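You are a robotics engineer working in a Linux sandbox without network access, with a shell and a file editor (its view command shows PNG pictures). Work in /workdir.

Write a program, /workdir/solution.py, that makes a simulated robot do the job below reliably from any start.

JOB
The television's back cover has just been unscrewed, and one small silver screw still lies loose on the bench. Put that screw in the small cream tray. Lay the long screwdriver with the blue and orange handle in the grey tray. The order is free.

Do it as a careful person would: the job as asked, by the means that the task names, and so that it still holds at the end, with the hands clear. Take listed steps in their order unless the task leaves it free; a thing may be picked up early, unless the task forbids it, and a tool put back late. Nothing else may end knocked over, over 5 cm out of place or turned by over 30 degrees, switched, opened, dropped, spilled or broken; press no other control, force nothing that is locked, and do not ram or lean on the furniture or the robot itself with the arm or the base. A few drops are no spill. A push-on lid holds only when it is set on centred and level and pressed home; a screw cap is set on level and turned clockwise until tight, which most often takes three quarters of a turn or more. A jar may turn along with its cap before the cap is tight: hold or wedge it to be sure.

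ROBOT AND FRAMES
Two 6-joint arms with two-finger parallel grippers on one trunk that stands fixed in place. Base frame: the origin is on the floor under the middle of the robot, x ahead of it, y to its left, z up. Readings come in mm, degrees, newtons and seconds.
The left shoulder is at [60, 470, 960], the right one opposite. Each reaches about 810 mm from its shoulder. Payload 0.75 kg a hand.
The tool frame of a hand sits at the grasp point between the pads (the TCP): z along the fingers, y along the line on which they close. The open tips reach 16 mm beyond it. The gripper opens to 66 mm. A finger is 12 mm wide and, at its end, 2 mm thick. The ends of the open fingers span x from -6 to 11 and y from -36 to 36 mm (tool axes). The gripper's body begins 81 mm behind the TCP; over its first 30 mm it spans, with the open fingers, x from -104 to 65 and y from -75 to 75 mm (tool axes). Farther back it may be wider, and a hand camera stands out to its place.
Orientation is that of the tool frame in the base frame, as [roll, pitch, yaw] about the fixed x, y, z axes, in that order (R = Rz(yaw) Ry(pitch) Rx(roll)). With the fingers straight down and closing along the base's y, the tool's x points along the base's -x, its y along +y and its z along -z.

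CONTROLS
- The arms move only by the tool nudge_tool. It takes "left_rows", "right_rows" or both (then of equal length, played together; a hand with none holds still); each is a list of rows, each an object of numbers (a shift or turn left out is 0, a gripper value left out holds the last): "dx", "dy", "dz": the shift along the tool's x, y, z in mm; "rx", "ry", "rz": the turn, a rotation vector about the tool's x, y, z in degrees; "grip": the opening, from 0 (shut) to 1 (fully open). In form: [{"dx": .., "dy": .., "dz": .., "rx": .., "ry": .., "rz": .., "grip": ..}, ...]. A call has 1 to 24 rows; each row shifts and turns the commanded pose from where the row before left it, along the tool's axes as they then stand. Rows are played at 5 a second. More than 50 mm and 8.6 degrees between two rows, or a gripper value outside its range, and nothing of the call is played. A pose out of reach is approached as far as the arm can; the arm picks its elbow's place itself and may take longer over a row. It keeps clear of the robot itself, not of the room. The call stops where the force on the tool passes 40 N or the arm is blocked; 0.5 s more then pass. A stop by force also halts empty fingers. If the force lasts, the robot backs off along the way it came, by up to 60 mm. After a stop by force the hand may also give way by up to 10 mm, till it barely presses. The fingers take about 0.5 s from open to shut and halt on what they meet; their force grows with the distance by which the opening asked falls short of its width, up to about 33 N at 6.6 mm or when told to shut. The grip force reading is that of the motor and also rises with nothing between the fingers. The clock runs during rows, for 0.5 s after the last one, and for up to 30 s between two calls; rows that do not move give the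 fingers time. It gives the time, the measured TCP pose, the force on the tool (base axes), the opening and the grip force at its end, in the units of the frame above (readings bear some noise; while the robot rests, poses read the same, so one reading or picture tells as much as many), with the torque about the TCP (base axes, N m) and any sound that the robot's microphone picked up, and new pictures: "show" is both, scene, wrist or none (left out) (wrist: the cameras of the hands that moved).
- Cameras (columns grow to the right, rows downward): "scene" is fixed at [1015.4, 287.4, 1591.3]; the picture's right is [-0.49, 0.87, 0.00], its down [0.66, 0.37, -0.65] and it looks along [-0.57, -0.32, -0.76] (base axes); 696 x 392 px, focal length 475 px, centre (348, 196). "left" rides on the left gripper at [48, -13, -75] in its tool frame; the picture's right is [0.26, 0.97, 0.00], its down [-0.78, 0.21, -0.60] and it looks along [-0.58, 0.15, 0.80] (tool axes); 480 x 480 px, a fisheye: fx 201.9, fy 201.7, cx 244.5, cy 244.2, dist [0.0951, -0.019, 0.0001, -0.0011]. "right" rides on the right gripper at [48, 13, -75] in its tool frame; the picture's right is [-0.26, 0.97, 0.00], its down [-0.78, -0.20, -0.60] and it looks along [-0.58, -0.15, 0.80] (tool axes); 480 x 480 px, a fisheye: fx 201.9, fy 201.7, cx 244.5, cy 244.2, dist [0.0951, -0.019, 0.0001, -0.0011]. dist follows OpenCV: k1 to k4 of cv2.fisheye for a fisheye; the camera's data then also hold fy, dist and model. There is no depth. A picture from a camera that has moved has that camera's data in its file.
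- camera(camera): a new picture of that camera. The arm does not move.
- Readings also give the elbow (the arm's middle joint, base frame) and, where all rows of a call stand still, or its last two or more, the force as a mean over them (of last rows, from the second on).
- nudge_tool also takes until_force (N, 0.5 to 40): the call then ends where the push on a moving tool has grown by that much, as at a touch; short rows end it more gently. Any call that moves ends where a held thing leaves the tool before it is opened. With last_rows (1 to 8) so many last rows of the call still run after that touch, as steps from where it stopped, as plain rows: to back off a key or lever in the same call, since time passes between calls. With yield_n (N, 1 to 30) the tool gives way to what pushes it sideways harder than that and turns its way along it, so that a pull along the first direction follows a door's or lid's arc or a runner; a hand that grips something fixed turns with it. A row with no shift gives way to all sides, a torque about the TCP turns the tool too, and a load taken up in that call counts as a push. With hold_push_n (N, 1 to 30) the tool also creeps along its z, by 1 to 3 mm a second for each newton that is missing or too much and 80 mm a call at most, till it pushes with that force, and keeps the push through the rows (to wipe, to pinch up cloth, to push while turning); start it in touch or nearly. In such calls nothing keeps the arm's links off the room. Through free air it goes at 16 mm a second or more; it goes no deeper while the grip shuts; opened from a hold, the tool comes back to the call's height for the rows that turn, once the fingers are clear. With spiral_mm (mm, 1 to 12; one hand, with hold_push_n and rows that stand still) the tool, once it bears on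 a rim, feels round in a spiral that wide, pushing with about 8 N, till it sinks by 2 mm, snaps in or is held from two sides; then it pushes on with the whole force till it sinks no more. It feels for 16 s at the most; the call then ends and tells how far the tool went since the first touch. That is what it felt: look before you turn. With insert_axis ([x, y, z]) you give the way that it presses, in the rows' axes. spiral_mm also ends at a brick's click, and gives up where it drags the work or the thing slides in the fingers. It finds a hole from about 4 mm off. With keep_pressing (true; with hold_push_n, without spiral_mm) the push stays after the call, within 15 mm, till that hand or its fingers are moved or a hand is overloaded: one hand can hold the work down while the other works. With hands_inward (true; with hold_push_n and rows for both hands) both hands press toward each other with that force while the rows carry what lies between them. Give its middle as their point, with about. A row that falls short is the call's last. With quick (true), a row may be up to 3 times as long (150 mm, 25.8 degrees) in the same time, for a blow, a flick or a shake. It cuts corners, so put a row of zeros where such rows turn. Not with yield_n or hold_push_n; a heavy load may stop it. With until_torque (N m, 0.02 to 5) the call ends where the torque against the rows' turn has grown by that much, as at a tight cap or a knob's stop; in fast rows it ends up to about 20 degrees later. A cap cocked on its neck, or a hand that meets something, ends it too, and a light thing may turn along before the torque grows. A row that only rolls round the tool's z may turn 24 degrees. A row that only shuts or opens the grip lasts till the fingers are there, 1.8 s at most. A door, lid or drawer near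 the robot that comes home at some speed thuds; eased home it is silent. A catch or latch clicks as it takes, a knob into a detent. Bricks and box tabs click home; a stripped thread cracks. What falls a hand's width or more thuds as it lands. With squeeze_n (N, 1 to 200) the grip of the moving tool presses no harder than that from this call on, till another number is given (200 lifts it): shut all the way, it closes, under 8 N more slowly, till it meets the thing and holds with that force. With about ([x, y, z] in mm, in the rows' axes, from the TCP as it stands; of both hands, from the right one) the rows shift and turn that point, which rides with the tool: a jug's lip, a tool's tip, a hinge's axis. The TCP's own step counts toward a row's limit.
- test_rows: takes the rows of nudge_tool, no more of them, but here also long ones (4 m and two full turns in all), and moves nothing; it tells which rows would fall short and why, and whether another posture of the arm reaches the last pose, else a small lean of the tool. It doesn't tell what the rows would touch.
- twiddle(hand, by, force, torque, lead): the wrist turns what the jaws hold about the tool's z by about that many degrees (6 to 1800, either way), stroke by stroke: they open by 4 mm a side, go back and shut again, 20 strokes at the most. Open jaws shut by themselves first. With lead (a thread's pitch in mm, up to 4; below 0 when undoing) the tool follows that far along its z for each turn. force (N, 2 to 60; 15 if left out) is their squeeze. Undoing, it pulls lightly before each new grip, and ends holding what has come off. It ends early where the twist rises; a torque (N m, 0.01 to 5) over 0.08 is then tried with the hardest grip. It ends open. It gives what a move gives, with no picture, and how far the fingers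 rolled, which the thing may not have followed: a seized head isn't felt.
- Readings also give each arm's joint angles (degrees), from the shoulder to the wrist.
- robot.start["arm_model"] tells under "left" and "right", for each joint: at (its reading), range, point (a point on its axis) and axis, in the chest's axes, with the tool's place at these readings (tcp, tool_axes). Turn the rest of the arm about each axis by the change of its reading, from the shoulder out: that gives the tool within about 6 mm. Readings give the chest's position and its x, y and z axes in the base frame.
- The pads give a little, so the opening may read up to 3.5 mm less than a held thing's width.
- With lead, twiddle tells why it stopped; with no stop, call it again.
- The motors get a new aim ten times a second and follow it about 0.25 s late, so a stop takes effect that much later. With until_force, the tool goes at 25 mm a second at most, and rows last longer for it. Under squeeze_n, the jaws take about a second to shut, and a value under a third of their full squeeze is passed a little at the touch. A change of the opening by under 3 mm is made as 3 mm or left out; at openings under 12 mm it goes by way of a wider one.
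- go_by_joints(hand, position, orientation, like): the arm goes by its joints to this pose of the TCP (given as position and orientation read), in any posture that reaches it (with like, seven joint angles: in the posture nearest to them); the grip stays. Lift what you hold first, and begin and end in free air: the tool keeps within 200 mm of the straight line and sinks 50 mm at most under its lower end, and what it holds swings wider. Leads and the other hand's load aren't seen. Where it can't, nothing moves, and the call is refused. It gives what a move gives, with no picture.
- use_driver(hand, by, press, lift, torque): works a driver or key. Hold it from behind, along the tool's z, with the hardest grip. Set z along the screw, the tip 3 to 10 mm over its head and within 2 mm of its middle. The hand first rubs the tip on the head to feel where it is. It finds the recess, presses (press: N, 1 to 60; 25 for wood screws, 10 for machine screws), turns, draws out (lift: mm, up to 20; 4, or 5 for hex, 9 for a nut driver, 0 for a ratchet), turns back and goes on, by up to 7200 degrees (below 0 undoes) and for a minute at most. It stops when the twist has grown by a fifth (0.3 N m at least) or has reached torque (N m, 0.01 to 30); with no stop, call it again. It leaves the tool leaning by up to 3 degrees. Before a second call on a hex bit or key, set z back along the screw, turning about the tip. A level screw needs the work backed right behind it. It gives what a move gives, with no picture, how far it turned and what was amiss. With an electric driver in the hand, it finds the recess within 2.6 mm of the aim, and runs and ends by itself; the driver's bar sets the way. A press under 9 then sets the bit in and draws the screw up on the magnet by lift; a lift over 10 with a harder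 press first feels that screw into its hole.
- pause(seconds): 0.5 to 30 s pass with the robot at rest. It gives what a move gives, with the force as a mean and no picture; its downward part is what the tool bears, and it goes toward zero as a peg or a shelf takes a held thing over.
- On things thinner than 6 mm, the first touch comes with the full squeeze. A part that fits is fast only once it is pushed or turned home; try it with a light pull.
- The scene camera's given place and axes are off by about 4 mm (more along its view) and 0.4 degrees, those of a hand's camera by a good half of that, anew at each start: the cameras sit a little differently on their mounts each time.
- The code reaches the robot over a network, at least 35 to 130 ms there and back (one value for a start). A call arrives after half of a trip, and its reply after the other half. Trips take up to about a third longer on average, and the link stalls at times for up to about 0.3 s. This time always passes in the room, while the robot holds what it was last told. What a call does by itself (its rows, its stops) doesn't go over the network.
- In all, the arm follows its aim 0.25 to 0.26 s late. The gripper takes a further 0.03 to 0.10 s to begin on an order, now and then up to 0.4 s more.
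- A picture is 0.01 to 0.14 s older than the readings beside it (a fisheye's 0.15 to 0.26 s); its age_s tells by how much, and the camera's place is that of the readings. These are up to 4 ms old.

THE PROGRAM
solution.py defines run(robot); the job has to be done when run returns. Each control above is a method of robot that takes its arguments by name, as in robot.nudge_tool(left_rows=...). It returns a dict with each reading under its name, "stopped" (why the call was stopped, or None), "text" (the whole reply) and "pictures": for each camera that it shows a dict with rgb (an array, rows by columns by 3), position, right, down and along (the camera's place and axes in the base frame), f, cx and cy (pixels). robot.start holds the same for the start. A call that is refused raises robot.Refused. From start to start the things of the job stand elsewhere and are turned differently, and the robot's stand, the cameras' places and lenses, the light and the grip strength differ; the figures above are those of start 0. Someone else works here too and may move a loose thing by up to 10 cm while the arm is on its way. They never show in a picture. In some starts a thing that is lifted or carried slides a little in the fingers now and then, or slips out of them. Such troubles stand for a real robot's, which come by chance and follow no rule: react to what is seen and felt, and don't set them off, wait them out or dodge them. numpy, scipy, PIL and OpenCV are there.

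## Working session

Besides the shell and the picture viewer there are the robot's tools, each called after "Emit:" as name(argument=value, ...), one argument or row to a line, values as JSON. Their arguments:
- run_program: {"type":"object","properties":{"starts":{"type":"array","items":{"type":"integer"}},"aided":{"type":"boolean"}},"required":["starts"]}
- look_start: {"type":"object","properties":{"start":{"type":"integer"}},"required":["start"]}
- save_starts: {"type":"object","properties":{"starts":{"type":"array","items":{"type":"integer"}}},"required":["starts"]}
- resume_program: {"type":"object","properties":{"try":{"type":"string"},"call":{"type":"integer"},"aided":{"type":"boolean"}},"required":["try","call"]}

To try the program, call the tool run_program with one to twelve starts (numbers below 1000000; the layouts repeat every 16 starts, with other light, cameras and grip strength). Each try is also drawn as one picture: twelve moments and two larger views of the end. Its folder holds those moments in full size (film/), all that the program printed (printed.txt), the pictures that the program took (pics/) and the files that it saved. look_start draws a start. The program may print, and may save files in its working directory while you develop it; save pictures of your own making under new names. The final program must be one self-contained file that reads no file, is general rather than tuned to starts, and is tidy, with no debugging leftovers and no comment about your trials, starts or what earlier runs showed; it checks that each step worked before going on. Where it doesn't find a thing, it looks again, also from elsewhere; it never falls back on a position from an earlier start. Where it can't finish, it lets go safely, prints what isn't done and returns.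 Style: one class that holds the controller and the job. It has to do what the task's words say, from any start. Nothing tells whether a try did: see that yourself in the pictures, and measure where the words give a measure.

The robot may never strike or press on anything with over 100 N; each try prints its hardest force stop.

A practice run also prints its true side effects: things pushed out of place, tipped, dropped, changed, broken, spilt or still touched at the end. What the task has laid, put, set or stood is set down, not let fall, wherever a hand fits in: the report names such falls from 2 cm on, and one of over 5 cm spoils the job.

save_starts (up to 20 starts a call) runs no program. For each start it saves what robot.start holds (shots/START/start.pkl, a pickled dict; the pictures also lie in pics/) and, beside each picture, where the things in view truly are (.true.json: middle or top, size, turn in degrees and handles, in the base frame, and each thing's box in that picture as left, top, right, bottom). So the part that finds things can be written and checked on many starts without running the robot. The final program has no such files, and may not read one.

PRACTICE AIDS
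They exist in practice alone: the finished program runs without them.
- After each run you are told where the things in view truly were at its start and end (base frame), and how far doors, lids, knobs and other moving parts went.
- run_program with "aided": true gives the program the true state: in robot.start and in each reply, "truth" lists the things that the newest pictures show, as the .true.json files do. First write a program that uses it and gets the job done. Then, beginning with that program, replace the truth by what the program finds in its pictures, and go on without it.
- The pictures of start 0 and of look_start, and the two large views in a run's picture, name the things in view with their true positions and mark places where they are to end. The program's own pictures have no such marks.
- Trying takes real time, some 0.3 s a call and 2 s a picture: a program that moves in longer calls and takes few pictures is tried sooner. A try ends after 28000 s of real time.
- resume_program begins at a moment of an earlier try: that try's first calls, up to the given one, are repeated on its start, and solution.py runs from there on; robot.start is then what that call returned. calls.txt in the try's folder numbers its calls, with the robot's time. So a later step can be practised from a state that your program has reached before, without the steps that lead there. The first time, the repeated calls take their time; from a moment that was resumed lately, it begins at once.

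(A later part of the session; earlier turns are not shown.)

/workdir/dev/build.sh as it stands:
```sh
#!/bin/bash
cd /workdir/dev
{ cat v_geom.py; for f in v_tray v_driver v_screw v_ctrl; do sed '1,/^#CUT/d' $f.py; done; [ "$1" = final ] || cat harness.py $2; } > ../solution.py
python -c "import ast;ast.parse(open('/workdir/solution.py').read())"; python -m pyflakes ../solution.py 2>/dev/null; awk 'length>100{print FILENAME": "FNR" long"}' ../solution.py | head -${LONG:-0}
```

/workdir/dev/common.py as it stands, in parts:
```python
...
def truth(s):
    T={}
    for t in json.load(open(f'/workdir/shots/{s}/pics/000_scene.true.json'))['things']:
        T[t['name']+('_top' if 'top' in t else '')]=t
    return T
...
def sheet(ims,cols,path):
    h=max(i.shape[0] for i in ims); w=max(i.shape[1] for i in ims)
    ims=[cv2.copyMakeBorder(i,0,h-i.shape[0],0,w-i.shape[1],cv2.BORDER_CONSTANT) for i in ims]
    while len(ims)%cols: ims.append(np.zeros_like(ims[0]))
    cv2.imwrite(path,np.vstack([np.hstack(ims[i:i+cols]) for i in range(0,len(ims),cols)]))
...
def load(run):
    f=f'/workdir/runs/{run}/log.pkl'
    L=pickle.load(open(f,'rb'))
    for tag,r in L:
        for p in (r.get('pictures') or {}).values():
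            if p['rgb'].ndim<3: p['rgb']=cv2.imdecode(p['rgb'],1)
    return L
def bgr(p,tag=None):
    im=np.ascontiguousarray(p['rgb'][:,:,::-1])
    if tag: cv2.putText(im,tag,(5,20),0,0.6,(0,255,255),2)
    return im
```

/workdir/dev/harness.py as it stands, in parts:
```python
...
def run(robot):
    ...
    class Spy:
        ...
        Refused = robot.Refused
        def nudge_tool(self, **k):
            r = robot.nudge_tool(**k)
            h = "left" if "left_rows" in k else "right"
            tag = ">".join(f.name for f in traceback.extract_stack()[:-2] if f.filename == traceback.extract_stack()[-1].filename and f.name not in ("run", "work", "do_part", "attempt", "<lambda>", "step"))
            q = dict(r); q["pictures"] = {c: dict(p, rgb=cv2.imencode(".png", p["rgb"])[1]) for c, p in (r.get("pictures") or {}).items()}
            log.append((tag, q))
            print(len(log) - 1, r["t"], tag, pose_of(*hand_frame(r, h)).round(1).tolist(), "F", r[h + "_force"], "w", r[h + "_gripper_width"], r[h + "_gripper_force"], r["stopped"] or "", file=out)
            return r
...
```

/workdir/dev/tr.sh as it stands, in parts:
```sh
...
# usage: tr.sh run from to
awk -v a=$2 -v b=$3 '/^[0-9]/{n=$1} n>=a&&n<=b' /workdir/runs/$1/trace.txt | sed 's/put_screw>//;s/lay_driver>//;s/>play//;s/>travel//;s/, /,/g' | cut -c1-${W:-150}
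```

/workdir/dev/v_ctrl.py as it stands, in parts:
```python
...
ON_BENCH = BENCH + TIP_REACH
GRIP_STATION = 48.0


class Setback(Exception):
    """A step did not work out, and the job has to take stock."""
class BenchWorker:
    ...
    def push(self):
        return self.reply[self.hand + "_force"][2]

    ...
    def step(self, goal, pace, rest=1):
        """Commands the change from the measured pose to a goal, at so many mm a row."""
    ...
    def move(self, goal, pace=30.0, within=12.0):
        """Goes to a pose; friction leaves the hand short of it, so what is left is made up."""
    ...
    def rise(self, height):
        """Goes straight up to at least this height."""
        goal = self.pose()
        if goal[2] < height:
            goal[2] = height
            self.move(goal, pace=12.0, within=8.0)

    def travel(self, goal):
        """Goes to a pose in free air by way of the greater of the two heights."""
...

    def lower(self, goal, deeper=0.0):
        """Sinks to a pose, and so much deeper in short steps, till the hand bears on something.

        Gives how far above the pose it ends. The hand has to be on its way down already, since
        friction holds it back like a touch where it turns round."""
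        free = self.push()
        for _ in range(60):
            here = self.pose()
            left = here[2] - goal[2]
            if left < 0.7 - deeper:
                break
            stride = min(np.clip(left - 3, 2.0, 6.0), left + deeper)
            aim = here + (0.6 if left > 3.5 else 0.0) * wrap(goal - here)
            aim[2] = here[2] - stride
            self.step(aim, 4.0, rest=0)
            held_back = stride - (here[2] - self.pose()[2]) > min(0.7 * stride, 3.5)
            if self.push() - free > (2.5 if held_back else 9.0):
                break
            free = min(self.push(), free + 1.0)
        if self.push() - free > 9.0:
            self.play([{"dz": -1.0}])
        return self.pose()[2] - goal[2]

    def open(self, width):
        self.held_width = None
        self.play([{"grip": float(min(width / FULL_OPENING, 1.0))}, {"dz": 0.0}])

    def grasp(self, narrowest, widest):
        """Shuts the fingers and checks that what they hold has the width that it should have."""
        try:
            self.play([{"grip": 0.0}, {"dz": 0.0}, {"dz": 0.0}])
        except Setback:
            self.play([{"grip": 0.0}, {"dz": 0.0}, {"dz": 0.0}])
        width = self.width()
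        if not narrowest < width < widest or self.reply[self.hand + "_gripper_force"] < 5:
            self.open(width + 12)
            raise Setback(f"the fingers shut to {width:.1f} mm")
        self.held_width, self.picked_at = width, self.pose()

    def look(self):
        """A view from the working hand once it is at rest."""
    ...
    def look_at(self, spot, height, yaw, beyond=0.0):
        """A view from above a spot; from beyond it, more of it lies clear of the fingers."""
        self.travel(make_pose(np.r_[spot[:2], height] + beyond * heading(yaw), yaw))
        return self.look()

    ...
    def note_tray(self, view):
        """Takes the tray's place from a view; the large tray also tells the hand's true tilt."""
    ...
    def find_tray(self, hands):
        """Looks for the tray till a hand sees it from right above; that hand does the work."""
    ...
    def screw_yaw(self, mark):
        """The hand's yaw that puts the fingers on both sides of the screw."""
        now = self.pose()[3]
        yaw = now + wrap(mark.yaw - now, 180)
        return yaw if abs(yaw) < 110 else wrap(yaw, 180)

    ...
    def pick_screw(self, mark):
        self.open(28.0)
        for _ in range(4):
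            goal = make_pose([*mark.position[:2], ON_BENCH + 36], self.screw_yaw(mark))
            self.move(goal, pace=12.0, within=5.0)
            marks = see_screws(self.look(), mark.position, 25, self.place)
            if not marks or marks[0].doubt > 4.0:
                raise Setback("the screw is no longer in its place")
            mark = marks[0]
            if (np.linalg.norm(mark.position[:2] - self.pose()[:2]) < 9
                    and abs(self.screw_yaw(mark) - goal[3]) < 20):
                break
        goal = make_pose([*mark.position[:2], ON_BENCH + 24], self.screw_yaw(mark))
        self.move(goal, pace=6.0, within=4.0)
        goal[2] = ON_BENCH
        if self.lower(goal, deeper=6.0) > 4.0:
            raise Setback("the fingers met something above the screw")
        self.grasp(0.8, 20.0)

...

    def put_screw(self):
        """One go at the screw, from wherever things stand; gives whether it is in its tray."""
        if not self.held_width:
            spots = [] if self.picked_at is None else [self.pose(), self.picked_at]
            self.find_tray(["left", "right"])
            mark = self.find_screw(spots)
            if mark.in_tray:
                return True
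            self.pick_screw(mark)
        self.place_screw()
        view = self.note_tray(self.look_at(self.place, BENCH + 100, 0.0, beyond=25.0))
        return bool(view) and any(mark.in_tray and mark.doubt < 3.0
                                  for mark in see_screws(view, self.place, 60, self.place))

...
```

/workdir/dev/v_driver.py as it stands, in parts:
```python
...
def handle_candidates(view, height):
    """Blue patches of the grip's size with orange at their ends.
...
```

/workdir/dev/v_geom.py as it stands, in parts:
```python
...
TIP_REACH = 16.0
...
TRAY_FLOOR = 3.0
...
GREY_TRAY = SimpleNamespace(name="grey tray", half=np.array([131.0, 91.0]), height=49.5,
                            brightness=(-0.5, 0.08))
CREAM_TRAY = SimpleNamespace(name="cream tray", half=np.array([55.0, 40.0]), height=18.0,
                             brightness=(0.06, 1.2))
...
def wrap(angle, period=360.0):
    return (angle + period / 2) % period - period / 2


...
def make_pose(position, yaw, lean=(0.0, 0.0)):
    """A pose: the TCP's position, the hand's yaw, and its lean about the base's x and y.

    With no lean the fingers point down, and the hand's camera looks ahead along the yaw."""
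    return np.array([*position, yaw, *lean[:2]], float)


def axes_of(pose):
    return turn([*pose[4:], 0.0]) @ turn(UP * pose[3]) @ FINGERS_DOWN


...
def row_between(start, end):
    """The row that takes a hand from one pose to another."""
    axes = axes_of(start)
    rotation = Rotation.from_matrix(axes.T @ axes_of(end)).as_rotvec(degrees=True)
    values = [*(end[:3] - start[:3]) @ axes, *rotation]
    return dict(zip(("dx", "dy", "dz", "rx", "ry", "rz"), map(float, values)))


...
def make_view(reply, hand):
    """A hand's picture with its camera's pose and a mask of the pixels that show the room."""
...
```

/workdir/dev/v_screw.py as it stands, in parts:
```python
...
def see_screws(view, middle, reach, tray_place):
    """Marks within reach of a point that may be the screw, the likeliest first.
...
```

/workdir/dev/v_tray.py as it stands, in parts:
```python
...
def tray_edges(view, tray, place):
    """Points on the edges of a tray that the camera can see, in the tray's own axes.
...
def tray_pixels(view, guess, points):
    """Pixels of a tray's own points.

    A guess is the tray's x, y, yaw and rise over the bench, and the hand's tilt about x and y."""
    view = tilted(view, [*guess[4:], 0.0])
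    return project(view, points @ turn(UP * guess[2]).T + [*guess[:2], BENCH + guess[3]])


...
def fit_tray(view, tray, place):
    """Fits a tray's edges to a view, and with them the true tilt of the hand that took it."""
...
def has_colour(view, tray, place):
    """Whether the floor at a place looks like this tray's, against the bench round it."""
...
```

```bash
cd /workdir && for s in 102 104 105 106 107 108 109 110 111 112 113; do echo $s $(grep -A1 -E "plan_laying>look" runs/008_start$s/trace.txt | grep see_driver | sed 's/see_driver//;s/, /,/g;s/(\[[^,]*,[^,]*,/(/'); done; grep -h -A3 -E "plan_laying>look" runs/008_start1*/trace.txt | grep see_tray | sed 's/, /,/g' | head -30
```

```text
102 (806.3],[115.2,-1.4,1.1,4.3]) (806.6],[119.7,-1.4,1.3,4.3])
104 (805.9],[112.2,-0.6,1.3,4.3]) (819.3],[116.8,0.2,1.5,4.2])
105 (807.0],[114.8,-0.2,0.8,4.3]) (807.7],[119.2,-0.9,0.8,4.3])
106 (808.4],[113.4,-0.0,1.3,4.2]) (811.2],[118.3,1.2,1.4,4.2])
107 (807.5],[115.3,-0.3,1.5,4.3]) (808.2],[120.4,-1.0,1.3,4.3])
108 (810.0],[117.0,1.0,1.3,4.3]) (811.3],[120.7,1.2,1.4,4.2])
109 (803.3],[107.9,-1.5,1.3,4.3]) (811.7],[114.2,-0.4,1.3,4.3])
110 (808.9],[115.9,-0.8,1.2,4.3]) (815.2],[120.8,0.6,1.3,4.2])
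111 (807.8],[113.5,-1.3,1.2,4.3]) (811.5],[119.9,-1.3,1.1,4.3])
112 (804.5],[114.6,-2.1,1.2,4.3]) (807.0],[120.2,-2.0,1.5,4.3])
113 (809.2],[114.6,-0.6,1.6,4.2]) (808.6],[118.3,-1.4,1.5,4.3])
    see_tray ([467.5,-380.3,90.8],[-0.7,-0.3],[0.55,0.62,0.69,0.78])
    see_tray None
    see_tray ([374.0,-431.2,88.6],[-1.1,0.8],[0.62,0.67,0.7,0.8])
    see_tray ([375.5,-431.3,88.8],[-0.2,-0.3],[0.27,0.6,0.65,0.8])
    see_tray ([475.6,-379.1,87.3],[-0.1,-0.3],[0.58,0.68,0.73,0.75])
    see_tray ([465.9,-430.4,90.8],[-0.2,-0.5],[0.54,0.6,0.65,0.8])
    see_tray ([423.0,-331.9,89.0],[0.2,-0.0],[0.59,0.65,0.81,0.83])
    see_tray ([419.7,-382.3,90.8],[0.3,0.2],[0.52,0.54,0.69,0.82])
    see_tray ([468.4,-329.5,92.5],[0.3,-0.7],[0.59,0.74,0.76,0.8])
    see_tray ([476.3,-328.6,84.1],[-0.5,0.9],[0.57,0.63,0.8,0.82])
    see_tray ([468.4,-333.7,91.8],[-0.1,-0.1],[0.6,0.61,0.78,0.79])
    see_tray ([472.8,-331.6,89.1],[0.6,1.0],[0.55,0.69,0.69,0.81])
    see_tray ([570.3,-427.0,89.9],[0.4,1.3],[0.62,0.64,0.64,0.79])
    see_tray ([426.6,-378.5,88.2],[-0.6,0.1],[0.62,0.64,0.66,0.73])
```

```bash
cd /workdir/dev && cp v_ctrl.py v_ctrl_old.py && python - <<'E'
s=open('v_ctrl.py').read()
a=s.index('    def lower(self'); b=s.index('    def open(self')
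s=s[:a]+'''    def lower(self, goal, deeper=0.0):
        """Sinks to a pose, and so much deeper in short steps, till the hand bears on something.

        Gives how far above the pose it ends. Friction reads as a push too, so a touch is told by
        how much the push has grown since the hand last sank freely."""
        free, lag = MOST_FRICTION, 0.0
        while lag < 35.0 and self.pose()[2] > goal[2] - deeper + 0.7:
            here = self.pose()
            left = here[2] - goal[2]
            stride = min(np.clip(left - 3, 2.0, 6.0), left + deeper)
            aim = here + (0.6 if left > 3.5 else 0.0) * wrap(goal - here)
            aim[2] = here[2] - stride
            self.step(aim, 4.0, rest=0)
            short = self.pose()[2] - aim[2]
            lag += short
            held_back = short > min(0.7 * stride, 3.5)
            if self.push() - free > (9.0 if not held_back else 2.5 if left < 6 else 6.0):
                self.ease()
                break
            if not held_back:
                free = min(self.push(), free + 1.0)
        return self.pose()[2] - goal[2]

    def ease(self):
        """Takes the hand's load off what it bears on, without lifting it clear."""
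        height = self.pose()[2]
        for _ in range(12):
            if self.push() < -3.0 or self.pose()[2] > height + 0.25:
                return
            self.step(raised(self.pose(), 1.5), 4.0, rest=0)

    def within_reach(self, goal):
        """A pose with the least lean that keeps the arm clear of the robot's body."""
        for lean in (0.0, 8.0, 16.0, 24.0, 32.0):
            pose = make_pose(goal[:3] + [TIP_REACH * np.sin(np.radians(lean)), 0, 0], goal[3],
                             [0.0, lean])
            row = row_between(self.pose(), raised(pose, -10.0))
            if "fall short" not in self.robot.test_rows(**{self.hand + "_rows": [row]})["text"]:
                return pose
        raise Setback("a pose is out of reach")

'''+s[b:]
s=s.replace("GRIP_STATION = 48.0\n","GRIP_STATION = 48.0\nMOST_FRICTION = 10.0\n")
a=s.index('        goal = make_pose([*mark.position[:2], ON_BENCH + 24]'); b=s.index('    def put_screw')
s=s[:a]+'''        goal = self.within_reach(make_pose([*mark.position[:2], ON_BENCH], self.screw_yaw(mark)))
        self.move(raised(goal, 24), pace=6.0, within=4.0)
        if self.lower(goal, deeper=6.0) > 4.0:
            raise Setback("the fingers met something above the screw")
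        self.grasp(0.8, 20.0)

    def place_screw(self):
        carry = ON_BENCH + CREAM_TRAY.height + 28
        self.rise(carry)
        if self.note_tray(self.look_at(self.place, carry, 0.0, beyond=42.0)) is None:
            self.find_tray([self.hand])
        goal = make_pose([*self.place[:2], self.picked_at[2] + TRAY_FLOOR + 2], 0.0)
        goal = self.within_reach(goal)
        self.travel(at_height(goal, carry))
        self.move(at_height(goal, carry - 16), pace=6.0, within=4.0)
        if self.lower(goal) > 6.0:
            raise Setback("the fingers met something above the tray's floor")
        self.open(self.held_width + 12)

'''+s[b:]
open('v_ctrl.py','w').write(s)

g=open('v_geom.py').read()
g=g.replace('''def axes_of(pose):''','''def at_height(pose, height):
    return make_pose([*pose[:2], height], pose[3], pose[4:])


def raised(pose, by):
    return at_height(pose, pose[2] + by)


def axes_of(pose):''')
open('v_geom.py','w').write(g)

h=open('harness.py').read()
h=h.replace("        def nudge_tool(self, **k):","""        def test_rows(self, **k):
            r = robot.test_rows(**k); print("    test_rows", r["text"][:90], file=out); return r
        def nudge_tool(self, **k):""")
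open('harness.py','w').write(h)
E
./build.sh
```

```text
(no output)
```

Emit:
run_program(
  starts=[106,109,113,102],
  aided=true,
)

```text
start 106: the program ran to its end; ended at 123 s after 104 calls; force stops 0; side effects: none; picture: runs/010_start106/film.png
truly, at the start (base frame, mm): screw tray top [232.0, 376.0, 722.0], turned -92.0 degrees; cross-head screwdriver middle [362.0, 11.0, 733.0], turned 114.0 degrees; scrap tray top [420.0, -330.0, 722.0], turned -90.0 degrees; screw tray middle [232.0, 376.0, 729.0], turned -92.0 degrees; television back cover middle [641.0, 153.0, 933.0], turned -59.0 degrees; tube television middle [641.0, 153.0, 878.0], turned -59.0 degrees; scrap tray middle [420.0, -330.0, 745.0], turned -90.0 degrees; blue mains tester middle [465.0, 574.0, 727.0], turned -87.0 degrees; red battery middle [635.0, -231.0, 725.0], turned 73.0 degrees
truly, at the end (base frame, mm): cover screw middle [234.0, 376.0, 726.0], turned -78.0 degrees; screw tray top [232.0, 376.0, 722.0], turned -92.0 degrees; cross-head screwdriver middle [408.0, -330.0, 736.0], turned 119.0 degrees; scrap tray top [420.0, -330.0, 722.0], turned -90.0 degrees; screw tray middle [232.0, 376.0, 729.0], turned -92.0 degrees; scrap tray middle [420.0, -330.0, 745.0], turned -90.0 degrees; multimeter dial middle [481.0, -563.0, 753.0], turned to 0.0 degrees (shut 0.0, open 340.0); power supply board middle [592.0, -420.0, 727.0], turned -169.0 degrees; dark green circuit board middle [572.0, -471.0, 722.0], turned 147.0 degrees; black multimeter middle [485.0, -558.0, 735.0], turned -142.0 degrees; black lead plug middle [443.0, -593.0, 751.0], turned -142.0 degrees; black test lead middle [439.0, -569.0, 727.0]; red lead plug middle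 [455.0, -608.0, 750.0], turned -142.0 degrees; red test probe middle [637.0, -520.0, 735.0], turned -8.0 degrees; red test lead middle [412.0, -603.0, 722.0]; radio circuit board middle [609.0, -534.0, 728.0], turned -115.0 degrees
truly, parts that move: yellow notebook cover turns from 0 (shut) to 180 (open) degrees: -0 at the start, -0 to -0 on the way, -0 at the end; blue notebook cover turns from 0 (shut) to 180 (open) degrees: -0 at the start, -0 to -0 on the way, -0 at the end; timer start key slides from 0 (shut) to 2 (open) mm: -0 at the start, -0 to -0 on the way, -0 at the end; timer second key slides from 0 (shut) to 2 (open) mm: -0 at the start, -0 to -0 on the way, -0 at the end; timer minute key slides from 0 (shut) to 2 (open) mm: -0 at the start, -0 to -0 on the way, -0 at the end; multimeter dial turns from 0 (shut) to 340 (open) degrees: 0 at the start, 0 to 0 on the way, 0 at the end
Done: the screw is in the cream tray.
Done: the screwdriver is in the grey tray.

start 109: the program ran to its end; ended at 143 s after 120 calls; force stops 0; side effects: none; picture: runs/010_start109/film.png
truly, at the start (base frame, mm): cover screw middle [457.0, 463.0, 723.0], turned -129.0 degrees; screw tray top [272.0, 445.0, 722.0], turned -30.0 degrees; cross-head screwdriver middle [412.0, 11.0, 733.0], turned 114.0 degrees; scrap tray top [470.0, -330.0, 722.0], turned -90.0 degrees; television back cover middle [691.0, 153.0, 933.0], turned -59.0 degrees; screw tray middle [272.0, 445.0, 729.0], turned -30.0 degrees; tube television middle [691.0, 153.0, 878.0], turned -59.0 degrees; scrap tray middle [470.0, -330.0, 745.0], turned -90.0 degrees; blue mains tester middle [515.0, 574.0, 727.0], turned -87.0 degrees
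truly, at the end (base frame, mm): cover screw middle [270.0, 442.0, 726.0], turned -61.0 degrees; screw tray top [272.0, 445.0, 722.0], turned -30.0 degrees; cross-head screwdriver middle [455.0, -329.0, 736.0], turned 120.0 degrees; scrap tray top [470.0, -330.0, 722.0], turned -90.0 degrees; screw tray middle [272.0, 445.0, 729.0], turned -30.0 degrees; scrap tray middle [470.0, -330.0, 745.0], turned -90.0 degrees; multimeter dial middle [531.0, -563.0, 753.0], turned to 0.0 degrees (shut 0.0, open 340.0); power supply board middle [642.0, -420.0, 727.0], turned -169.0 degrees; dark green circuit board middle [622.0, -471.0, 722.0], turned 147.0 degrees; black multimeter middle [535.0, -558.0, 735.0], turned -142.0 degrees; black lead plug middle [493.0, -593.0, 751.0], turned -142.0 degrees; black test lead middle [489.0, -569.0, 727.0]; red lead plug middle [505.0, -608.0, 750.0], turned -142.0 degrees; red test lead middle [462.0, -603.0, 722.0]; red test probe middle [687.0, -520.0, 735.0], turned -8.0 degrees; radio circuit board middle [659.0, -534.0, 728.0], turned -115.0 degrees
truly, parts that move: yellow notebook cover turns from 0 (shut) to 180 (open) degrees: -0 at the start, -0 to -0 on the way, -0 at the end; blue notebook cover turns from 0 (shut) to 180 (open) degrees: -0 at the start, -0 to -0 on the way, -0 at the end; timer start key slides from 0 (shut) to 2 (open) mm: -0 at the start, -0 to -0 on the way, -0 at the end; timer second key slides from 0 (shut) to 2 (open) mm: -0 at the start, -0 to -0 on the way, -0 at the end; timer minute key slides from 0 (shut) to 2 (open) mm: -0 at the start, -0 to -0 on the way, -0 at the end; multimeter dial turns from 0 (shut) to 340 (open) degrees: 0 at the start, 0 to 0 on the way, 0 at the end
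Done: the screw is in the cream tray.
Done: the screwdriver is in the grey tray.

start 113: the program ran to its end; ended at 128 s after 108 calls; force stops 0; side effects: none; picture: runs/010_start113/film.png
truly, at the start (base frame, mm): cover screw middle [407.0, 413.0, 723.0], turned -129.0 degrees; screw tray top [230.0, 354.0, 722.0], turned 55.0 degrees; cross-head screwdriver middle [362.0, -39.0, 733.0], turned 114.0 degrees; scrap tray top [420.0, -380.0, 722.0], turned -90.0 degrees; television back cover middle [641.0, 103.0, 933.0], turned -59.0 degrees; blue mains tester middle [465.0, 524.0, 727.0], turned -87.0 degrees; screw tray middle [230.0, 354.0, 729.0], turned 55.0 degrees; tube television middle [641.0, 103.0, 878.0], turned -59.0 degrees; yellow notebook cover middle [589.0, 568.0, 728.0], turned to -0.0 degrees (shut 0.0, open 180.0); yellow notebook middle [589.0, 567.0, 725.0], turned -80.0 degrees; scrap tray middle [420.0, -380.0, 745.0], turned -90.0 degrees; red battery middle [635.0, -281.0, 725.0], turned 73.0 degrees
truly, at the end (base frame, mm): cover screw middle [234.0, 355.0, 726.0], turned -59.0 degrees; screw tray top [230.0, 354.0, 722.0], turned 55.0 degrees; cross-head screwdriver middle [412.0, -377.0, 736.0], turned 118.0 degrees; scrap tray top [420.0, -380.0, 722.0], turned -90.0 degrees; screw tray middle [230.0, 354.0, 729.0], turned 55.0 degrees; scrap tray middle [420.0, -380.0, 745.0], turned -90.0 degrees; power supply board middle [592.0, -470.0, 727.0], turned -169.0 degrees; multimeter dial middle [481.0, -613.0, 753.0], turned to 0.0 degrees (shut 0.0, open 340.0); dark green circuit board middle [572.0, -521.0, 722.0], turned 147.0 degrees; black multimeter middle [485.0, -608.0, 735.0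], turned -142.0 degrees; black test lead middle [439.0, -619.0, 727.0]; red test probe middle [637.0, -570.0, 735.0], turned -8.0 degrees; radio circuit board middle [609.0, -584.0, 728.0], turned -115.0 degrees; red test lead middle [412.0, -653.0, 722.0]; black test probe middle [636.0, -592.0, 734.0], turned -34.0 degrees; paper tape roll middle [674.0, -337.0, 726.0], turned -70.0 degrees
truly, parts that move: yellow notebook cover turns from 0 (shut) to 180 (open) degrees: -0 at the start, -0 to -0 on the way, -0 at the end; blue notebook cover turns from 0 (shut) to 180 (open) degrees: -0 at the start, -0 to -0 on the way, -0 at the end; timer start key slides from 0 (shut) to 2 (open) mm: -0 at the start, -0 to -0 on the way, -0 at the end; multimeter dial turns from 0 (shut) to 340 (open) degrees: 0 at the start, 0 to 0 on the way, 0 at the end
Done: the screw is in the cream tray.
Done: the screwdriver is in the grey tray.

start 102: the program ran to its end; ended at 132 s after 105 calls; force stops 0; side effects: none; picture: runs/010_start102/film.png
truly, at the start (base frame, mm): cover screw middle [457.0, 413.0, 723.0], turned -129.0 degrees; screw tray top [308.0, 492.0, 722.0], turned -91.0 degrees; cross-head screwdriver middle [412.0, -39.0, 733.0], turned 114.0 degrees; scrap tray top [470.0, -380.0, 722.0], turned -90.0 degrees; screw tray middle [308.0, 492.0, 729.0], turned -91.0 degrees; blue mains tester middle [515.0, 524.0, 727.0], turned -87.0 degrees; television back cover middle [691.0, 103.0, 933.0], turned -59.0 degrees; scrap tray middle [470.0, -380.0, 745.0], turned -90.0 degrees; tube television middle [691.0, 103.0, 878.0], turned -59.0 degrees; yellow notebook cover middle [639.0, 568.0, 728.0], turned to -0.0 degrees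 (shut 0.0, open 180.0); yellow notebook middle [639.0, 567.0, 725.0], turned -80.0 degrees
truly, at the end (base frame, mm): cover screw middle [304.0, 494.0, 726.0], turned -80.0 degrees; screw tray top [308.0, 492.0, 722.0], turned -91.0 degrees; cross-head screwdriver middle [453.0, -381.0, 736.0], turned 118.0 degrees; scrap tray top [470.0, -380.0, 722.0], turned -90.0 degrees; screw tray middle [308.0, 492.0, 729.0], turned -91.0 degrees; scrap tray middle [470.0, -380.0, 745.0], turned -90.0 degrees; multimeter dial middle [531.0, -613.0, 753.0], turned to 0.0 degrees (shut 0.0, open 340.0); power supply board middle [642.0, -470.0, 727.0], turned -169.0 degrees; black multimeter middle [535.0, -608.0, 735.0], turned -142.0 degrees; dark green circuit board middle [622.0, -521.0, 722.0], turned 147.0 degrees; black lead plug middle [493.0, -643.0, 751.0], turned -142.0 degrees; black test lead middle [489.0, -619.0, 727.0]; red lead plug middle [505.0, -658.0, 750.0], turned -142.0 degrees; blue mains tester middle [515.0, 524.0, 727.0], turned -87.0 degrees; red test lead middle [462.0, -653.0, 722.0]; red test probe middle [687.0, -570.0, 735.0], turned -8.0 degrees
truly, parts that move: yellow notebook cover turns from 0 (shut) to 180 (open) degrees: -0 at the start, -0 to -0 on the way, -0 at the end; blue notebook cover turns from 0 (shut) to 180 (open) degrees: -0 at the start, -0 to -0 on the way, -0 at the end; timer start key slides from 0 (shut) to 2 (open) mm: -0 at the start, -0 to -0 on the way, -0 at the end; timer second key slides from 0 (shut) to 2 (open) mm: -0 at the start, -0 to -0 on the way, -0 at the end; timer minute key slides from 0 (shut) to 2 (open) mm: -0 at the start, -0 to -0 on the way, -0 at the end; multimeter dial turns from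 0 (shut) to 340 (open) degrees: 0 at the start, 0 to 0 on the way, 0 at the end
Done: the screw is in the cream tray.
Done: the screwdriver is in the grey tray.
```

```bash
cd /workdir && for s in 106 109 113 102; do echo == $s; grep -B1 -A1 -E "ease|test_rows" runs/010_start$s/trace.txt | grep -v "^--" | sed 's/put_screw>//;s/lay_driver>//;s/>play//;s/>travel//;s/, /,/g' | cut -c1-120 | head -$([ $s = 109 -o $s = 106 ] && echo 42 || echo 16); done
```

```text
== 106
    see_screws [([406.1,461.9],[122.1,2.2],False),([406.1,461.9],[121.7,2.2],False)]
    test_rows every row is in reach
16 21.7 pick_screw>move [403.7,461.8,758.1,-57.8,-0.0,0.4] F [-9.8,-0.6,4.7] w 28.1 0.1 
22 26.8 pick_screw>lower [406.1,462.0,736.2,-57.8,-0.0,0.2] F [-14.2,0.9,15.2] w 28.3 1.5 
23 27.6 pick_screw>lower>ease [406.3,462.1,736.2,-57.8,-0.0,0.2] F [-5.5,1.5,13.1] w 28.5 2.2 
24 28.3 pick_screw>lower>ease [406.3,462.1,736.2,-57.8,-0.0,0.2] F [-5.0,0.1,9.4] w 28.5 2.4 
25 29.1 pick_screw>lower>ease [406.3,462.1,736.2,-57.8,-0.0,0.2] F [-4.3,0.3,6.7] w 28.5 1.9 
26 29.8 pick_screw>lower>ease [406.1,462.0,736.2,-57.8,-0.1,0.3] F [-2.4,0.5,1.4] w 28.3 1.3 
27 30.6 pick_screw>lower>ease [406.0,461.9,736.2,-57.8,-0.1,0.3] F [-1.4,1.1,-2.2] w 28.3 0.6 
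28 31.3 pick_screw>lower>ease [405.4,461.9,736.3,-57.8,-0.0,0.4] F [1.8,0.5,-4.5] w 28.1 0.0 
29 32.7 pick_screw>grasp [405.2,462.2,736.4,-57.8,0.0,0.5] F [4.8,0.0,0.8] w 2.3 33.0 
    see_tray ([233.2,378.7,86.4],[-0.4,-0.5],[0.63,0.67,0.74,0.81])
    test_rows left hand would fall short: row 1 (row 1: the arm would meet the robot's body; short by 13
    test_rows every row is in reach
33 39.8 place_screw>move [238.0,378.8,782.3,-0.1,-0.1,7.3] F [9.6,-3.4,-10.8] w 2.3 33.5 
89 110.2 place_driver>lower [452.7,-403.4,745.4,117.2,0.2,-0.4] F [-8.4,0.0,9.0] w 29.9 32.8 
90 110.9 place_driver>lower>ease [452.8,-403.4,745.3,117.2,0.2,-0.4] F [-6.4,-1.3,7.4] w 29.9 32.5 
91 111.7 place_driver>lower>ease [452.9,-403.4,745.3,117.2,0.2,-0.4] F [-7.8,-1.2,4.4] w 29.9 33.7 
92 112.5 place_driver>lower>ease [452.9,-403.4,745.4,117.2,0.2,-0.4] F [-6.9,-0.2,1.5] w 29.9 32.7 
93 113.2 place_driver>lower>ease [452.1,-403.5,745.2,117.2,0.2,-0.1] F [-5.3,-0.2,0.0] w 29.9 32.8 
94 114.0 place_driver>lower>ease [451.3,-403.6,745.2,117.2,0.1,0.2] F [-2.6,0.0,-3.5] w 29.7 32.9 
95 114.9 place_driver>open [451.0,-404.2,745.3,117.2,-0.0,0.3] F [-4.9,-1.9,-2.0] w 41.6 0.1 
== 109
    see_screws [([453.3,464.9],[129.6,1.7],False)]
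    test_rows every row is in reach
18 24.4 pick_screw>move [452.9,465.2,759.7,-50.6,-0.0,0.4] F [-10.5,-0.9,6.0] w 28.1 0.0 
25 30.9 pick_screw>lower [453.2,465.4,735.8,-50.4,0.2,0.1] F [-5.1,0.8,15.7] w 28.4 0.9 
26 31.7 pick_screw>lower>ease [453.2,465.4,735.8,-50.5,0.1,0.1] F [-1.4,0.2,15.4] w 28.4 0.9 
27 32.5 pick_screw>lower>ease [453.2,465.4,735.7,-50.5,0.1,0.1] F [-1.4,-0.3,11.9] w 28.4 0.4 
28 33.3 pick_screw>lower>ease [453.2,465.4,735.7,-50.5,0.1,0.1] F [-1.6,0.7,9.0] w 28.4 0.7 
29 34.1 pick_screw>lower>ease [453.1,465.4,735.7,-50.5,0.1,0.1] F [0.9,0.3,5.3] w 28.3 0.3 
30 34.9 pick_screw>lower>ease [453.0,465.3,735.7,-50.4,0.0,0.1] F [-3.3,0.1,4.4] w 28.1 0.1 
31 35.7 pick_screw>lower>ease [452.9,465.2,735.8,-50.4,0.0,0.1] F [5.1,0.2,-1.5] w 27.9 0.0 
32 36.5 pick_screw>lower>ease [452.3,465.2,736.0,-50.4,-0.0,0.4] F [1.0,-0.5,-2.7] w 28.1 0.0 
33 37.3 pick_screw>lower>ease [451.8,465.2,736.0,-50.4,-0.0,0.5] F [7.6,0.9,-3.8] w 28.1 0.0 
34 38.7 pick_screw>grasp [451.8,465.1,736.0,-50.4,-0.0,0.5] F [4.5,0.1,-0.5] w 2.5 25.0 
    see_tray ([265.8,444.9,153.1],[0.8,-1.3],[0.41,0.53,0.64,0.67])
    test_rows every row is in reach
39 47.0 place_screw>move [267.2,445.0,783.0,-0.1,0.1,-0.2] F [11.3,-0.3,-8.5] w 2.3 24.8 
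100 124.4 place_driver>lower [502.3,-404.7,744.8,114.5,4.8,3.9] F [-14.0,-3.6,16.7] w 29.0 21.4 
101 125.2 place_driver>lower>ease [502.5,-404.6,744.8,114.5,4.8,3.9] F [-11.6,-1.6,14.3] w 28.8 21.3 
102 126.0 place_driver>lower>ease [502.6,-404.6,744.7,114.5,4.8,3.8] F [-11.1,-1.9,10.7] w 28.8 21.3 
103 126.8 place_driver>lower>ease [502.7,-404.5,744.8,114.5,4.8,3.8] F [-9.4,-1.6,11.2] w 28.8 21.6 
104 127.8 place_driver>lower>ease [502.7,-404.5,744.8,114.5,4.8,3.9] F [-9.9,-1.6,7.6] w 28.8 21.6 
105 128.6 place_driver>lower>ease [502.7,-404.4,744.8,114.5,4.8,3.9] F [-5.9,-2.0,3.7] w 28.8 21.4 
106 129.4 place_driver>lower>ease [502.2,-404.4,744.8,114.5,4.8,4.0] F [-6.7,-1.8,4.5] w 28.8 21.4 
107 130.2 place_driver>lower>ease [501.3,-404.4,744.8,114.5,4.7,4.3] F [-6.0,-1.7,1.8] w 28.8 21.3 
108 131.0 place_driver>lower>ease [500.8,-404.4,745.0,114.5,4.7,4.6] F [-6.0,-0.9,0.6] w 28.8 21.3 
109 131.8 place_driver>lower>ease [500.3,-404.1,745.0,114.5,4.7,4.8] F [-1.9,-0.5,0.4] w 28.8 21.6 
110 132.6 place_driver>lower>ease [499.2,-404.3,744.9,114.5,4.7,5.0] F [1.2,0.1,-3.0] w 28.8 21.2 
111 133.4 place_driver>lower>ease [498.6,-404.1,745.2,114.6,4.8,5.2] F [1.1,-1.2,-2.6] w 28.8 21.6 
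112 134.6 place_driver>open [498.4,-404.1,745.2,114.2,4.8,5.3] F [10.0,0.9,-3.2] w 41.8 0.0 
== 113
    see_screws [([405.9,416.2],[122.9,3.9],False)]
    test_rows every row is in reach
17 24.0 pick_screw>move [406.4,415.9,759.6,-57.6,-0.0,-0.1] F [2.0,-0.3,5.9] w 28.1 0.0 
24 30.1 pick_screw>lower [404.4,416.6,735.6,-57.0,-0.1,0.2] F [-10.9,0.3,15.1] w 27.1 0.2 
25 30.9 pick_screw>lower>ease [404.5,416.7,735.6,-57.0,-0.1,0.2] F [-11.1,0.0,13.8] w 26.8 0.1 
26 31.6 pick_screw>lower>ease [404.5,416.7,735.6,-57.0,-0.1,0.2] F [-6.3,-0.8,9.5] w 26.8 0.1 
27 32.4 pick_screw>lower>ease [404.4,416.7,735.6,-57.0,-0.1,0.2] F [-4.3,-0.6,7.7] w 27.1 0.1 
28 33.2 pick_screw>lower>ease [404.3,416.6,735.7,-57.0,-0.2,0.3] F [-2.0,-1.3,2.7] w 27.4 0.1 
29 33.9 pick_screw>lower>ease [404.1,416.5,735.9,-57.0,-0.1,0.4] F [-5.4,-0.4,0.4] w 27.8 0.0 
30 35.3 pick_screw>grasp [404.4,417.1,736.0,-57.1,0.0,0.4] F [-1.0,0.2,-0.3] w 2.4 22.1 
    see_tray ([229.0,350.3,51.8],[-0.0,0.8],[0.57,0.7,0.73,0.76])
    test_rows left hand would fall short: row 1 (row 1: the arm would meet the robot's body; short by 18
    test_rows every row is in reach
34 42.6 place_screw>move [232.3,349.4,782.1,0.1,-0.2,7.3] F [6.3,-3.5,-10.7] w 2.4 22.5 
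90 111.6 place_driver>lower [454.4,-451.6,744.4,116.8,2.5,2.0] F [-11.7,-0.8,16.0] w 28.8 21.9 
91 112.3 place_driver>lower>ease [454.5,-451.4,744.4,116.7,2.5,2.0] F [-8.3,-1.1,13.6] w 28.8 22.0 
== 102
    see_screws [([457.0,411.8],[123.9,2.0],False)]
    test_rows every row is in reach
16 23.0 pick_screw>move [456.8,411.8,760.4,-56.1,0.1,-0.1] F [4.0,-0.1,5.4] w 28.0 0.0 
22 28.4 pick_screw>lower [456.4,411.7,736.0,-56.2,-0.1,0.0] F [-8.8,1.0,9.4] w 27.7 0.1 
23 29.2 pick_screw>lower>ease [456.5,411.7,736.0,-56.1,-0.1,-0.1] F [-7.4,1.0,7.4] w 27.5 0.0 
24 30.0 pick_screw>lower>ease [456.6,411.7,736.0,-56.0,-0.1,-0.1] F [-7.4,2.1,7.7] w 27.5 0.1 
25 30.8 pick_screw>lower>ease [456.5,411.7,736.0,-56.0,-0.1,0.0] F [-6.1,0.1,4.0] w 27.5 0.1 
26 31.6 pick_screw>lower>ease [456.3,411.6,736.1,-56.0,-0.1,0.1] F [-7.5,0.8,0.4] w 27.8 0.1 
27 32.4 pick_screw>lower>ease [455.8,411.7,736.2,-56.0,-0.0,0.2] F [-5.9,1.4,-0.8] w 28.0 0.1 
28 33.2 pick_screw>lower>ease [455.6,411.7,736.3,-56.0,-0.0,0.4] F [-1.8,0.2,-3.5] w 28.0 0.0 
29 34.6 pick_screw>grasp [455.7,411.7,736.4,-56.0,-0.0,0.4] F [1.5,-0.3,-0.4] w 2.4 26.4 
    see_tray ([309.3,492.1,88.2],[-0.1,-0.1],[0.66,0.66,0.71,0.72])
    test_rows every row is in reach
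33 41.9 place_screw>move [309.8,491.6,782.4,0.2,-0.1,-0.0] F [11.4,-0.2,-5.6] w 2.4 27.4 
88 114.5 place_driver>lower [497.5,-451.4,745.7,119.9,-0.7,3.6] F [-14.3,-0.4,9.0] w 29.5 26.5 
89 115.3 place_driver>lower>ease [497.7,-451.4,745.6,119.9,-0.7,3.5] F [-16.3,0.6,7.4] w 29.4 27.2 
```

```bash
cd /workdir && for f in runs/0{07,08,10}_*/trace.txt; do echo $(basename $(dirname $f)) $(grep -A1 -E "find_screw.*look|pick_screw>look|put_screw>look_at>look" $f | grep see_screws | sed -E 's/ *see_screws \[//; s/\(\[[^]]*\], \[[^,]*, ([^]]*)\], (.)[a-z]*\)/\1\2/g; s/\]$/ |/'); done
cat > dev/t9.py <<'E'
import sys; sys.path.insert(0,'/workdir/dev')
from common import load, bgr, sheet
from v_screw import *
ims=[]
for run in sys.argv[1:]:
    L=load(run)
    for tag,r in L:
        if 'pick_screw>look' in tag:
            v=make_view(r,'left'); ms=see_screws(v,v.tcp,25,np.array([0,0,0.]))
            m=ms[0]; print(run,{k:np.round(x,2).tolist() for k,x in vars(m).items()})
            im=bgr(r['pictures']['left'],run); im[v.clear==0]//=2
            ims.append(im)
sheet(ims,3,'/tmp/a.png')
E
python dev/t9.py 010_start113 008_start113 010_start106
```

```text
007_start100 1.9F, 3.9F | 1.1F, 8.5F | 1.4F |
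007_start101 1.6F, 5.0F | 1.1F, 8.8F | 2.0F |
008_start102 2.8F, 4.7F | 0.9F, 11.0F | 1.7F |
008_start103 1.7F, 4.2F | 1.1F, 8.2F | 1.2F |
008_start104 2.3F, 4.9F | 1.8F, 11.3F | 1.5F |
008_start105 1.5F, 4.8F | 1.3F, 8.1F | 1.8F |
008_start106 1.1F, 5.3F | 0.8F, 5.8F | 2.4F |
008_start107 0.9F, 5.3F | 1.1F, 8.3F | 1.1F |
008_start108 3.3F, 4.4F | 1.1F, 6.0F | 1.6F |
008_start109 1.5F, 4.4T | 1.4F, 8.8F | 1.8F |
008_start110 1.6F, 4.7F | 1.5F, 7.8F | 2.2F |
008_start111 1.1F, 2.7T | 0.8F, 6.7F | 1.2F | 1.5T, 3.7F | 1.2T, 4.0F |
008_start112 1.3F, 4.4F | 1.1F, 9.2F | 1.8F |
008_start113 1.5F, 5.6F | 1.0F, 10.4F | 1.6F |
010_start102 2.2F, 3.8F | 0.9F, 8.3F | 2.0F |
010_start106 1.3F, 5.3F | 1.0F, 5.9F | 2.2F, 2.2F |
010_start109 2.0F, 5.9F | 1.1F, 8.1F | 1.7F |
010_start113 1.9F, 5.5F | 0.8F, 7.9F | 3.9F |Traceback (most recent call last):
  File "/workdir/dev/t9.py", line 10, in <module>
    m=ms[0]; print(run,{k:np.round(x,2).tolist() for k,x in vars(m).items()})
                          ~~~~~~~~^^^^^
    return _wrapfunc(a, 'round', decimals=decimals, out=out)
    return _wrapit(obj, method, *args, **kwds)
    result = getattr(arr, method)(*args, **kwds)
numpy._core._exceptions._UFuncOutputCastingError: Cannot cast ufunc 'multiply' output from dtype('float64') to dtype('bool') with casting rule 'same_kind'
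```

View /tmp/a.png

```text
The path /tmp/a.png does not exist. Please provide a valid path.
```

```bash
cd /workdir && sed -i 's/np.round(x,2)/np.round(np.array(x,float),2)/' dev/t9.py && python dev/t9.py 010_start113 008_start113 010_start106; for f in runs/0{07,08,10}_*/trace.txt; do echo $(basename $(dirname $f)) $(grep -A2 -E "put_screw>look_at>look" $f | grep see_ | sed 's/, /,/g' | cut -c5-110); done
```

```text
010_start113 {'offset': [0.32, -0.83], 'yaw': 124.52, 'length': 11.37, 'width': 3.92, 'peak': 0.41, 'busy': 0.22, 'colour': 0.01, 'ground': [4.71, -0.26, 0.02], 'position': [406.02, 416.07, 723.0], 'in_tray': 0.0, 'doubt': 3.91}
008_start113 {'offset': [2.64, -3.62], 'yaw': 126.72, 'length': 18.62, 'width': 4.37, 'peak': 0.39, 'busy': 0.09, 'colour': 0.01, 'ground': [4.69, -0.26, 0.02], 'position': [408.14, 413.38, 723.0], 'in_tray': 0.0, 'doubt': 1.62}
010_start106 {'offset': [2.83, -4.31], 'yaw': 122.03, 'length': 19.18, 'width': 4.14, 'peak': 0.46, 'busy': 0.14, 'colour': 0.01, 'ground': [4.92, -0.22, 0.04], 'position': [406.13, 461.89, 723.0], 'in_tray': 0.0, 'doubt': 2.2}
007_start100 see_tray ([267.5,433.1,46.6],[0.4,0.2],[0.61,0.72,0.74,0.85]) see_screws [([264.8,433.5],[-172.8,1.2],True),([258.7,374.1],[180.0,11.6],True)]
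007_start101 see_tray ([279.0,426.2,97.3],[0.2,0.4],[0.75,0.77,0.81,0.87]) see_screws [([275.8,428.4],[-176.9,1.6],True),([310.9,471.6],[101.2,6.3],False)]
008_start102 see_tray ([308.4,492.6,88.3],[-0.0,0.3],[0.63,0.75,0.81,0.82]) see_screws [([304.7,490.7],[165.4,1.2],True),([346.3,451.3],[87.3,6.5],False)]
008_start103 see_tray ([245.3,436.7,174.7],[1.2,0.2],[0.65,0.75,0.8,0.83]) see_screws [([239.4,430.0],[-171.6,2.2],True),([246.3,398.6],[178.2,11.3],False)]
008_start104 see_tray ([282.0,333.8,45.3],[-0.4,-0.3],[0.57,0.61,0.73,0.81]) see_screws [([283.3,335.5],[179.5,1.0],True),([232.1,368.4],[82.8,10.0],False)]
008_start105 see_tray ([281.3,295.2,36.4],[-1.7,0.2],[0.63,0.65,0.74,0.76]) see_screws [([282.0,299.2],[155.9,1.5],True),([276.1,238.1],[-151.1,12.2],False)]
008_start106
008_start107 see_tray ([256.7,357.4,94.5],[0.3,0.4],[0.72,0.77,0.86,0.86]) see_screws [([257.0,361.1],[-177.1,1.2],True),([290.9,401.5],[101.6,6.1],False)]
008_start108 see_tray ([274.3,386.2,130.4],[-1.3,1.8],[0.67,0.77,0.82,0.83]) see_screws [([276.5,391.4],[-168.4,1.1],True),([225.8,343.8],[88.0,5.8],False)]
008_start109 see_tray ([267.9,443.6,152.8],[0.3,-1.6],[0.59,0.77,0.8,0.8]) see_screws [([265.5,441.5],[175.7,1.3],True),([241.2,390.0],[90.0,5.7],False)]
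008_start110 see_tray ([274.0,438.7,37.5],[0.4,-0.4],[0.56,0.58,0.71,0.74]) see_screws [([271.2,441.5],[180.0,1.4],True),([304.8,486.9],[127.0,8.8],False)]
008_start111 see_tray None
008_start112 see_tray ([356.1,266.8,90.0],[0.0,0.2],[0.75,0.78,0.85,0.86]) see_screws [([358.6,264.4],[-178.2,1.4],True),([395.8,308.5],[100.0,7.0],False)]
008_start113
010_start102 see_tray ([308.8,492.0,88.3],[-0.3,0.2],[0.65,0.75,0.82,0.83]) see_screws [([305.8,494.8],[-175.0,1.2],True),([346.4,441.2],[92.5,5.2],False)]
010_start106 see_tray ([232.9,378.8,86.2],[-0.0,-0.5],[0.75,0.82,0.86,0.89]) see_screws [([235.0,380.1],[-177.2,1.9],True),([254.5,336.5],[-166.7,7.5],True)]
010_start109 see_tray ([267.9,443.5,152.8],[0.3,-1.6],[0.6,0.78,0.8,0.8]) see_screws [([267.2,441.5],[179.0,1.4],True),([241.4,390.1],[135.0,5.6],False)]
010_start113 see_tray ([228.4,350.4,51.6],[0.7,1.8],[0.61,0.65,0.74,0.84]) see_screws [([232.8,351.8],[172.7,1.6],True),([229.5,294.9],[-148.4,5.9],True)]
```

View /tmp/a.png

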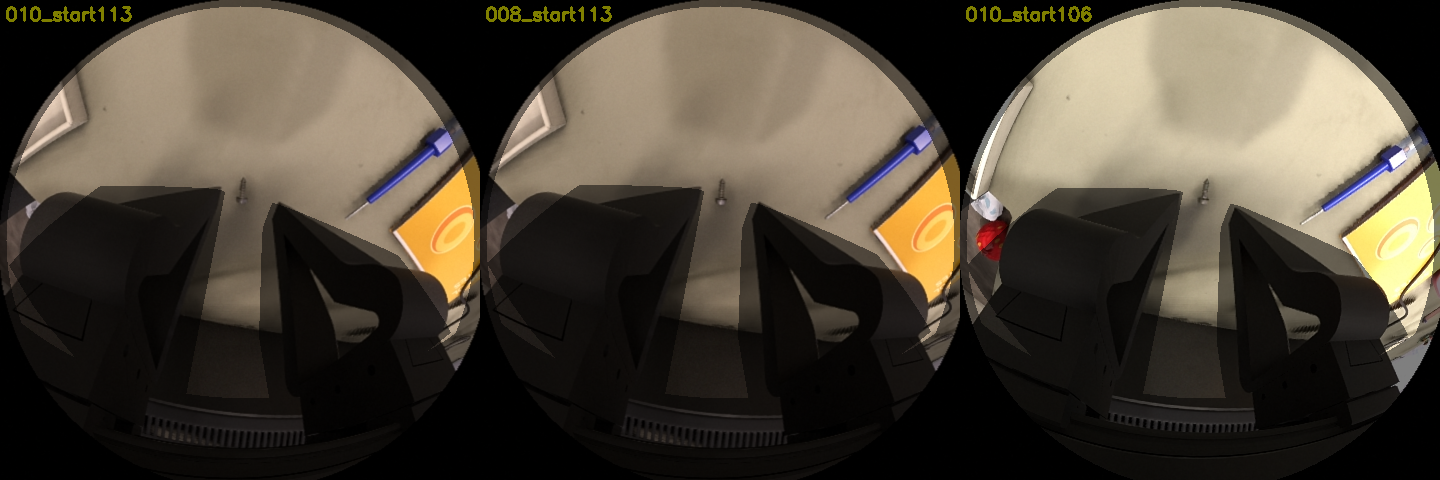

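```bash
cd /workdir && cat > dev/t10.py <<'E'
import sys,re,ast; sys.path.insert(0,'/workdir/dev')
from common import load, bgr, sheet, truth
from v_screw import *
import glob,os
ims=[]
for f in sorted(sum([glob.glob(f'/workdir/runs/{a}/trace.txt') for a in sys.argv[1:]],[])):
    run=f.split('/')[-2]; lines=open(f).read().split('\n'); L=None
    T=truth(int(run.split('start')[1])%16); sh=np.array(T['cross-head screwdriver']['centre'][:2])-[412,-39]
    for i,l in enumerate(lines):
        if l[:1].isdigit(): n=int(l.split()[0]); tag=l.split()[2]
        if 'see_tray None' in l:
            L=L or load(run); r=L[n][1]; hand=list(r['pictures'])[0]
            v=make_view(r,hand)
            if 'screw' in tag.split('>')[0]: tray=CREAM_TRAY; pl=np.array([*T['screw tray']['centre'][:2],T['screw tray']['yaw']])
            else: tray=GREY_TRAY; pl=np.array([*(sh+[470,-380]),90.])
            if r[hand+'_gripper_width']<35 and tray is GREY_TRAY:
                for _,_,m in handle_candidates(v,v.tcp[2]-7): v.clear[cv2.dilate(m.astype(np.uint8),np.ones((9,9),np.uint8))>0]=0
            fit=fit_tray(v,tray,pl)
            print(run,n,tag[-40:],v.tcp.round(),(fit.place-pl).round(),fit.tilt.round(1),fit.sides.round(2),has_colour(v,tray,fit.place))
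            im=bgr(r['pictures'][hand],f'{run} {n}'); im[v.clear==0]//=2
            pts,_,_=tray_edges(v,tray,[*fit.place,0,0,0])
            for p in tray_pixels(v,np.r_[fit.place,0,fit.tilt],pts): cv2.circle(im,tuple(p.astype(int).tolist()),1,(0,0,255),-1)
            ims.append(im)
sheet(ims[-8:],4,'/tmp/a.png')
E
python dev/t10.py '007*' '008*' '010*'
```

```text
007_start100 51 lay_driver>find_driver>look_at>look [416. -81. 886.] [  6. -15.   5.] [-4.7  0.7] [0.   0.   0.38 0.7 ] False
007_start101 52 lay_driver>find_driver>look_at>look [ 428. -128.  883.] [0. 1. 2.] [ 1.1 -0.1] [0.   0.   0.28 0.62] False
008_start103 71 lay_driver>place_driver>plan_laying>look [ 399. -504.  814.] [ 3. -2. -1.] [-1.7 -0.4] [0.36 0.6  0.6  0.82] False
008_start103 75 ying>find_tray>look_at_tray>look_at>look [ 373. -398.  903.] [-1. -0. -1.] [-0.8 -0.6] [0.   0.55 0.64 0.79] True
008_start103 77 driver>plan_laying>find_tray>survey>look [ 397. -341.  986.] [-1.  2. -0.] [-0.6 -0.8] [0.46 0.54 0.6  0.65] True
008_start103 79 driver>plan_laying>find_tray>survey>look [ 282. -100.  979.] [-12.  15.   1.] [-2.1 -0.9] [0.   0.   0.28 0.31] False
008_start103 84 ying>find_tray>look_at_tray>look_at>look [ 368. -395.  910.] [-2. -1. -1.] [-1.  -0.2] [0.   0.53 0.68 0.78] True
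008_start103 86 driver>plan_laying>find_tray>survey>look [ 477. -459.  974.] [-5. -2. -0.] [-1.5  0.4] [0.   0.46 0.63 0.73] True
008_start109 3 put_screw>find_tray>survey>look [340. 421. 959.] [-14.  -8.   2.] [0.2 0.2] [0.32 0.46 0.84 0.86] True
008_start109 6 put_screw>find_tray>survey>look [474. 500. 924.] [ -5. -10.   2.] [ 0.3 -0.1] [0.   0.   0.51 0.52] False
008_start111 42 put_screw>look_at>look [290. 460. 826.] [-1. -2.  2.] [1.5 0.7] [0.41 0.42 0.49 0.54] True
008_start112 47 lay_driver>find_tray>survey>look [ 401. -339.  976.] [2. 3. 0.] [-4.4 -1.9] [0.53 0.54 0.55 0.62] True
008_start112 49 lay_driver>find_tray>survey>look [ 277. -104.  985.] [-13.  17.   2.] [-1.9 -1.1] [0.   0.02 0.4  0.69] False
008_start112 52 lay_driver>find_tray>survey>look [ 329. -260.  952.] [  2. -10.   1.] [-4.7 -2.2] [0.21 0.43 0.6  0.69] False
```

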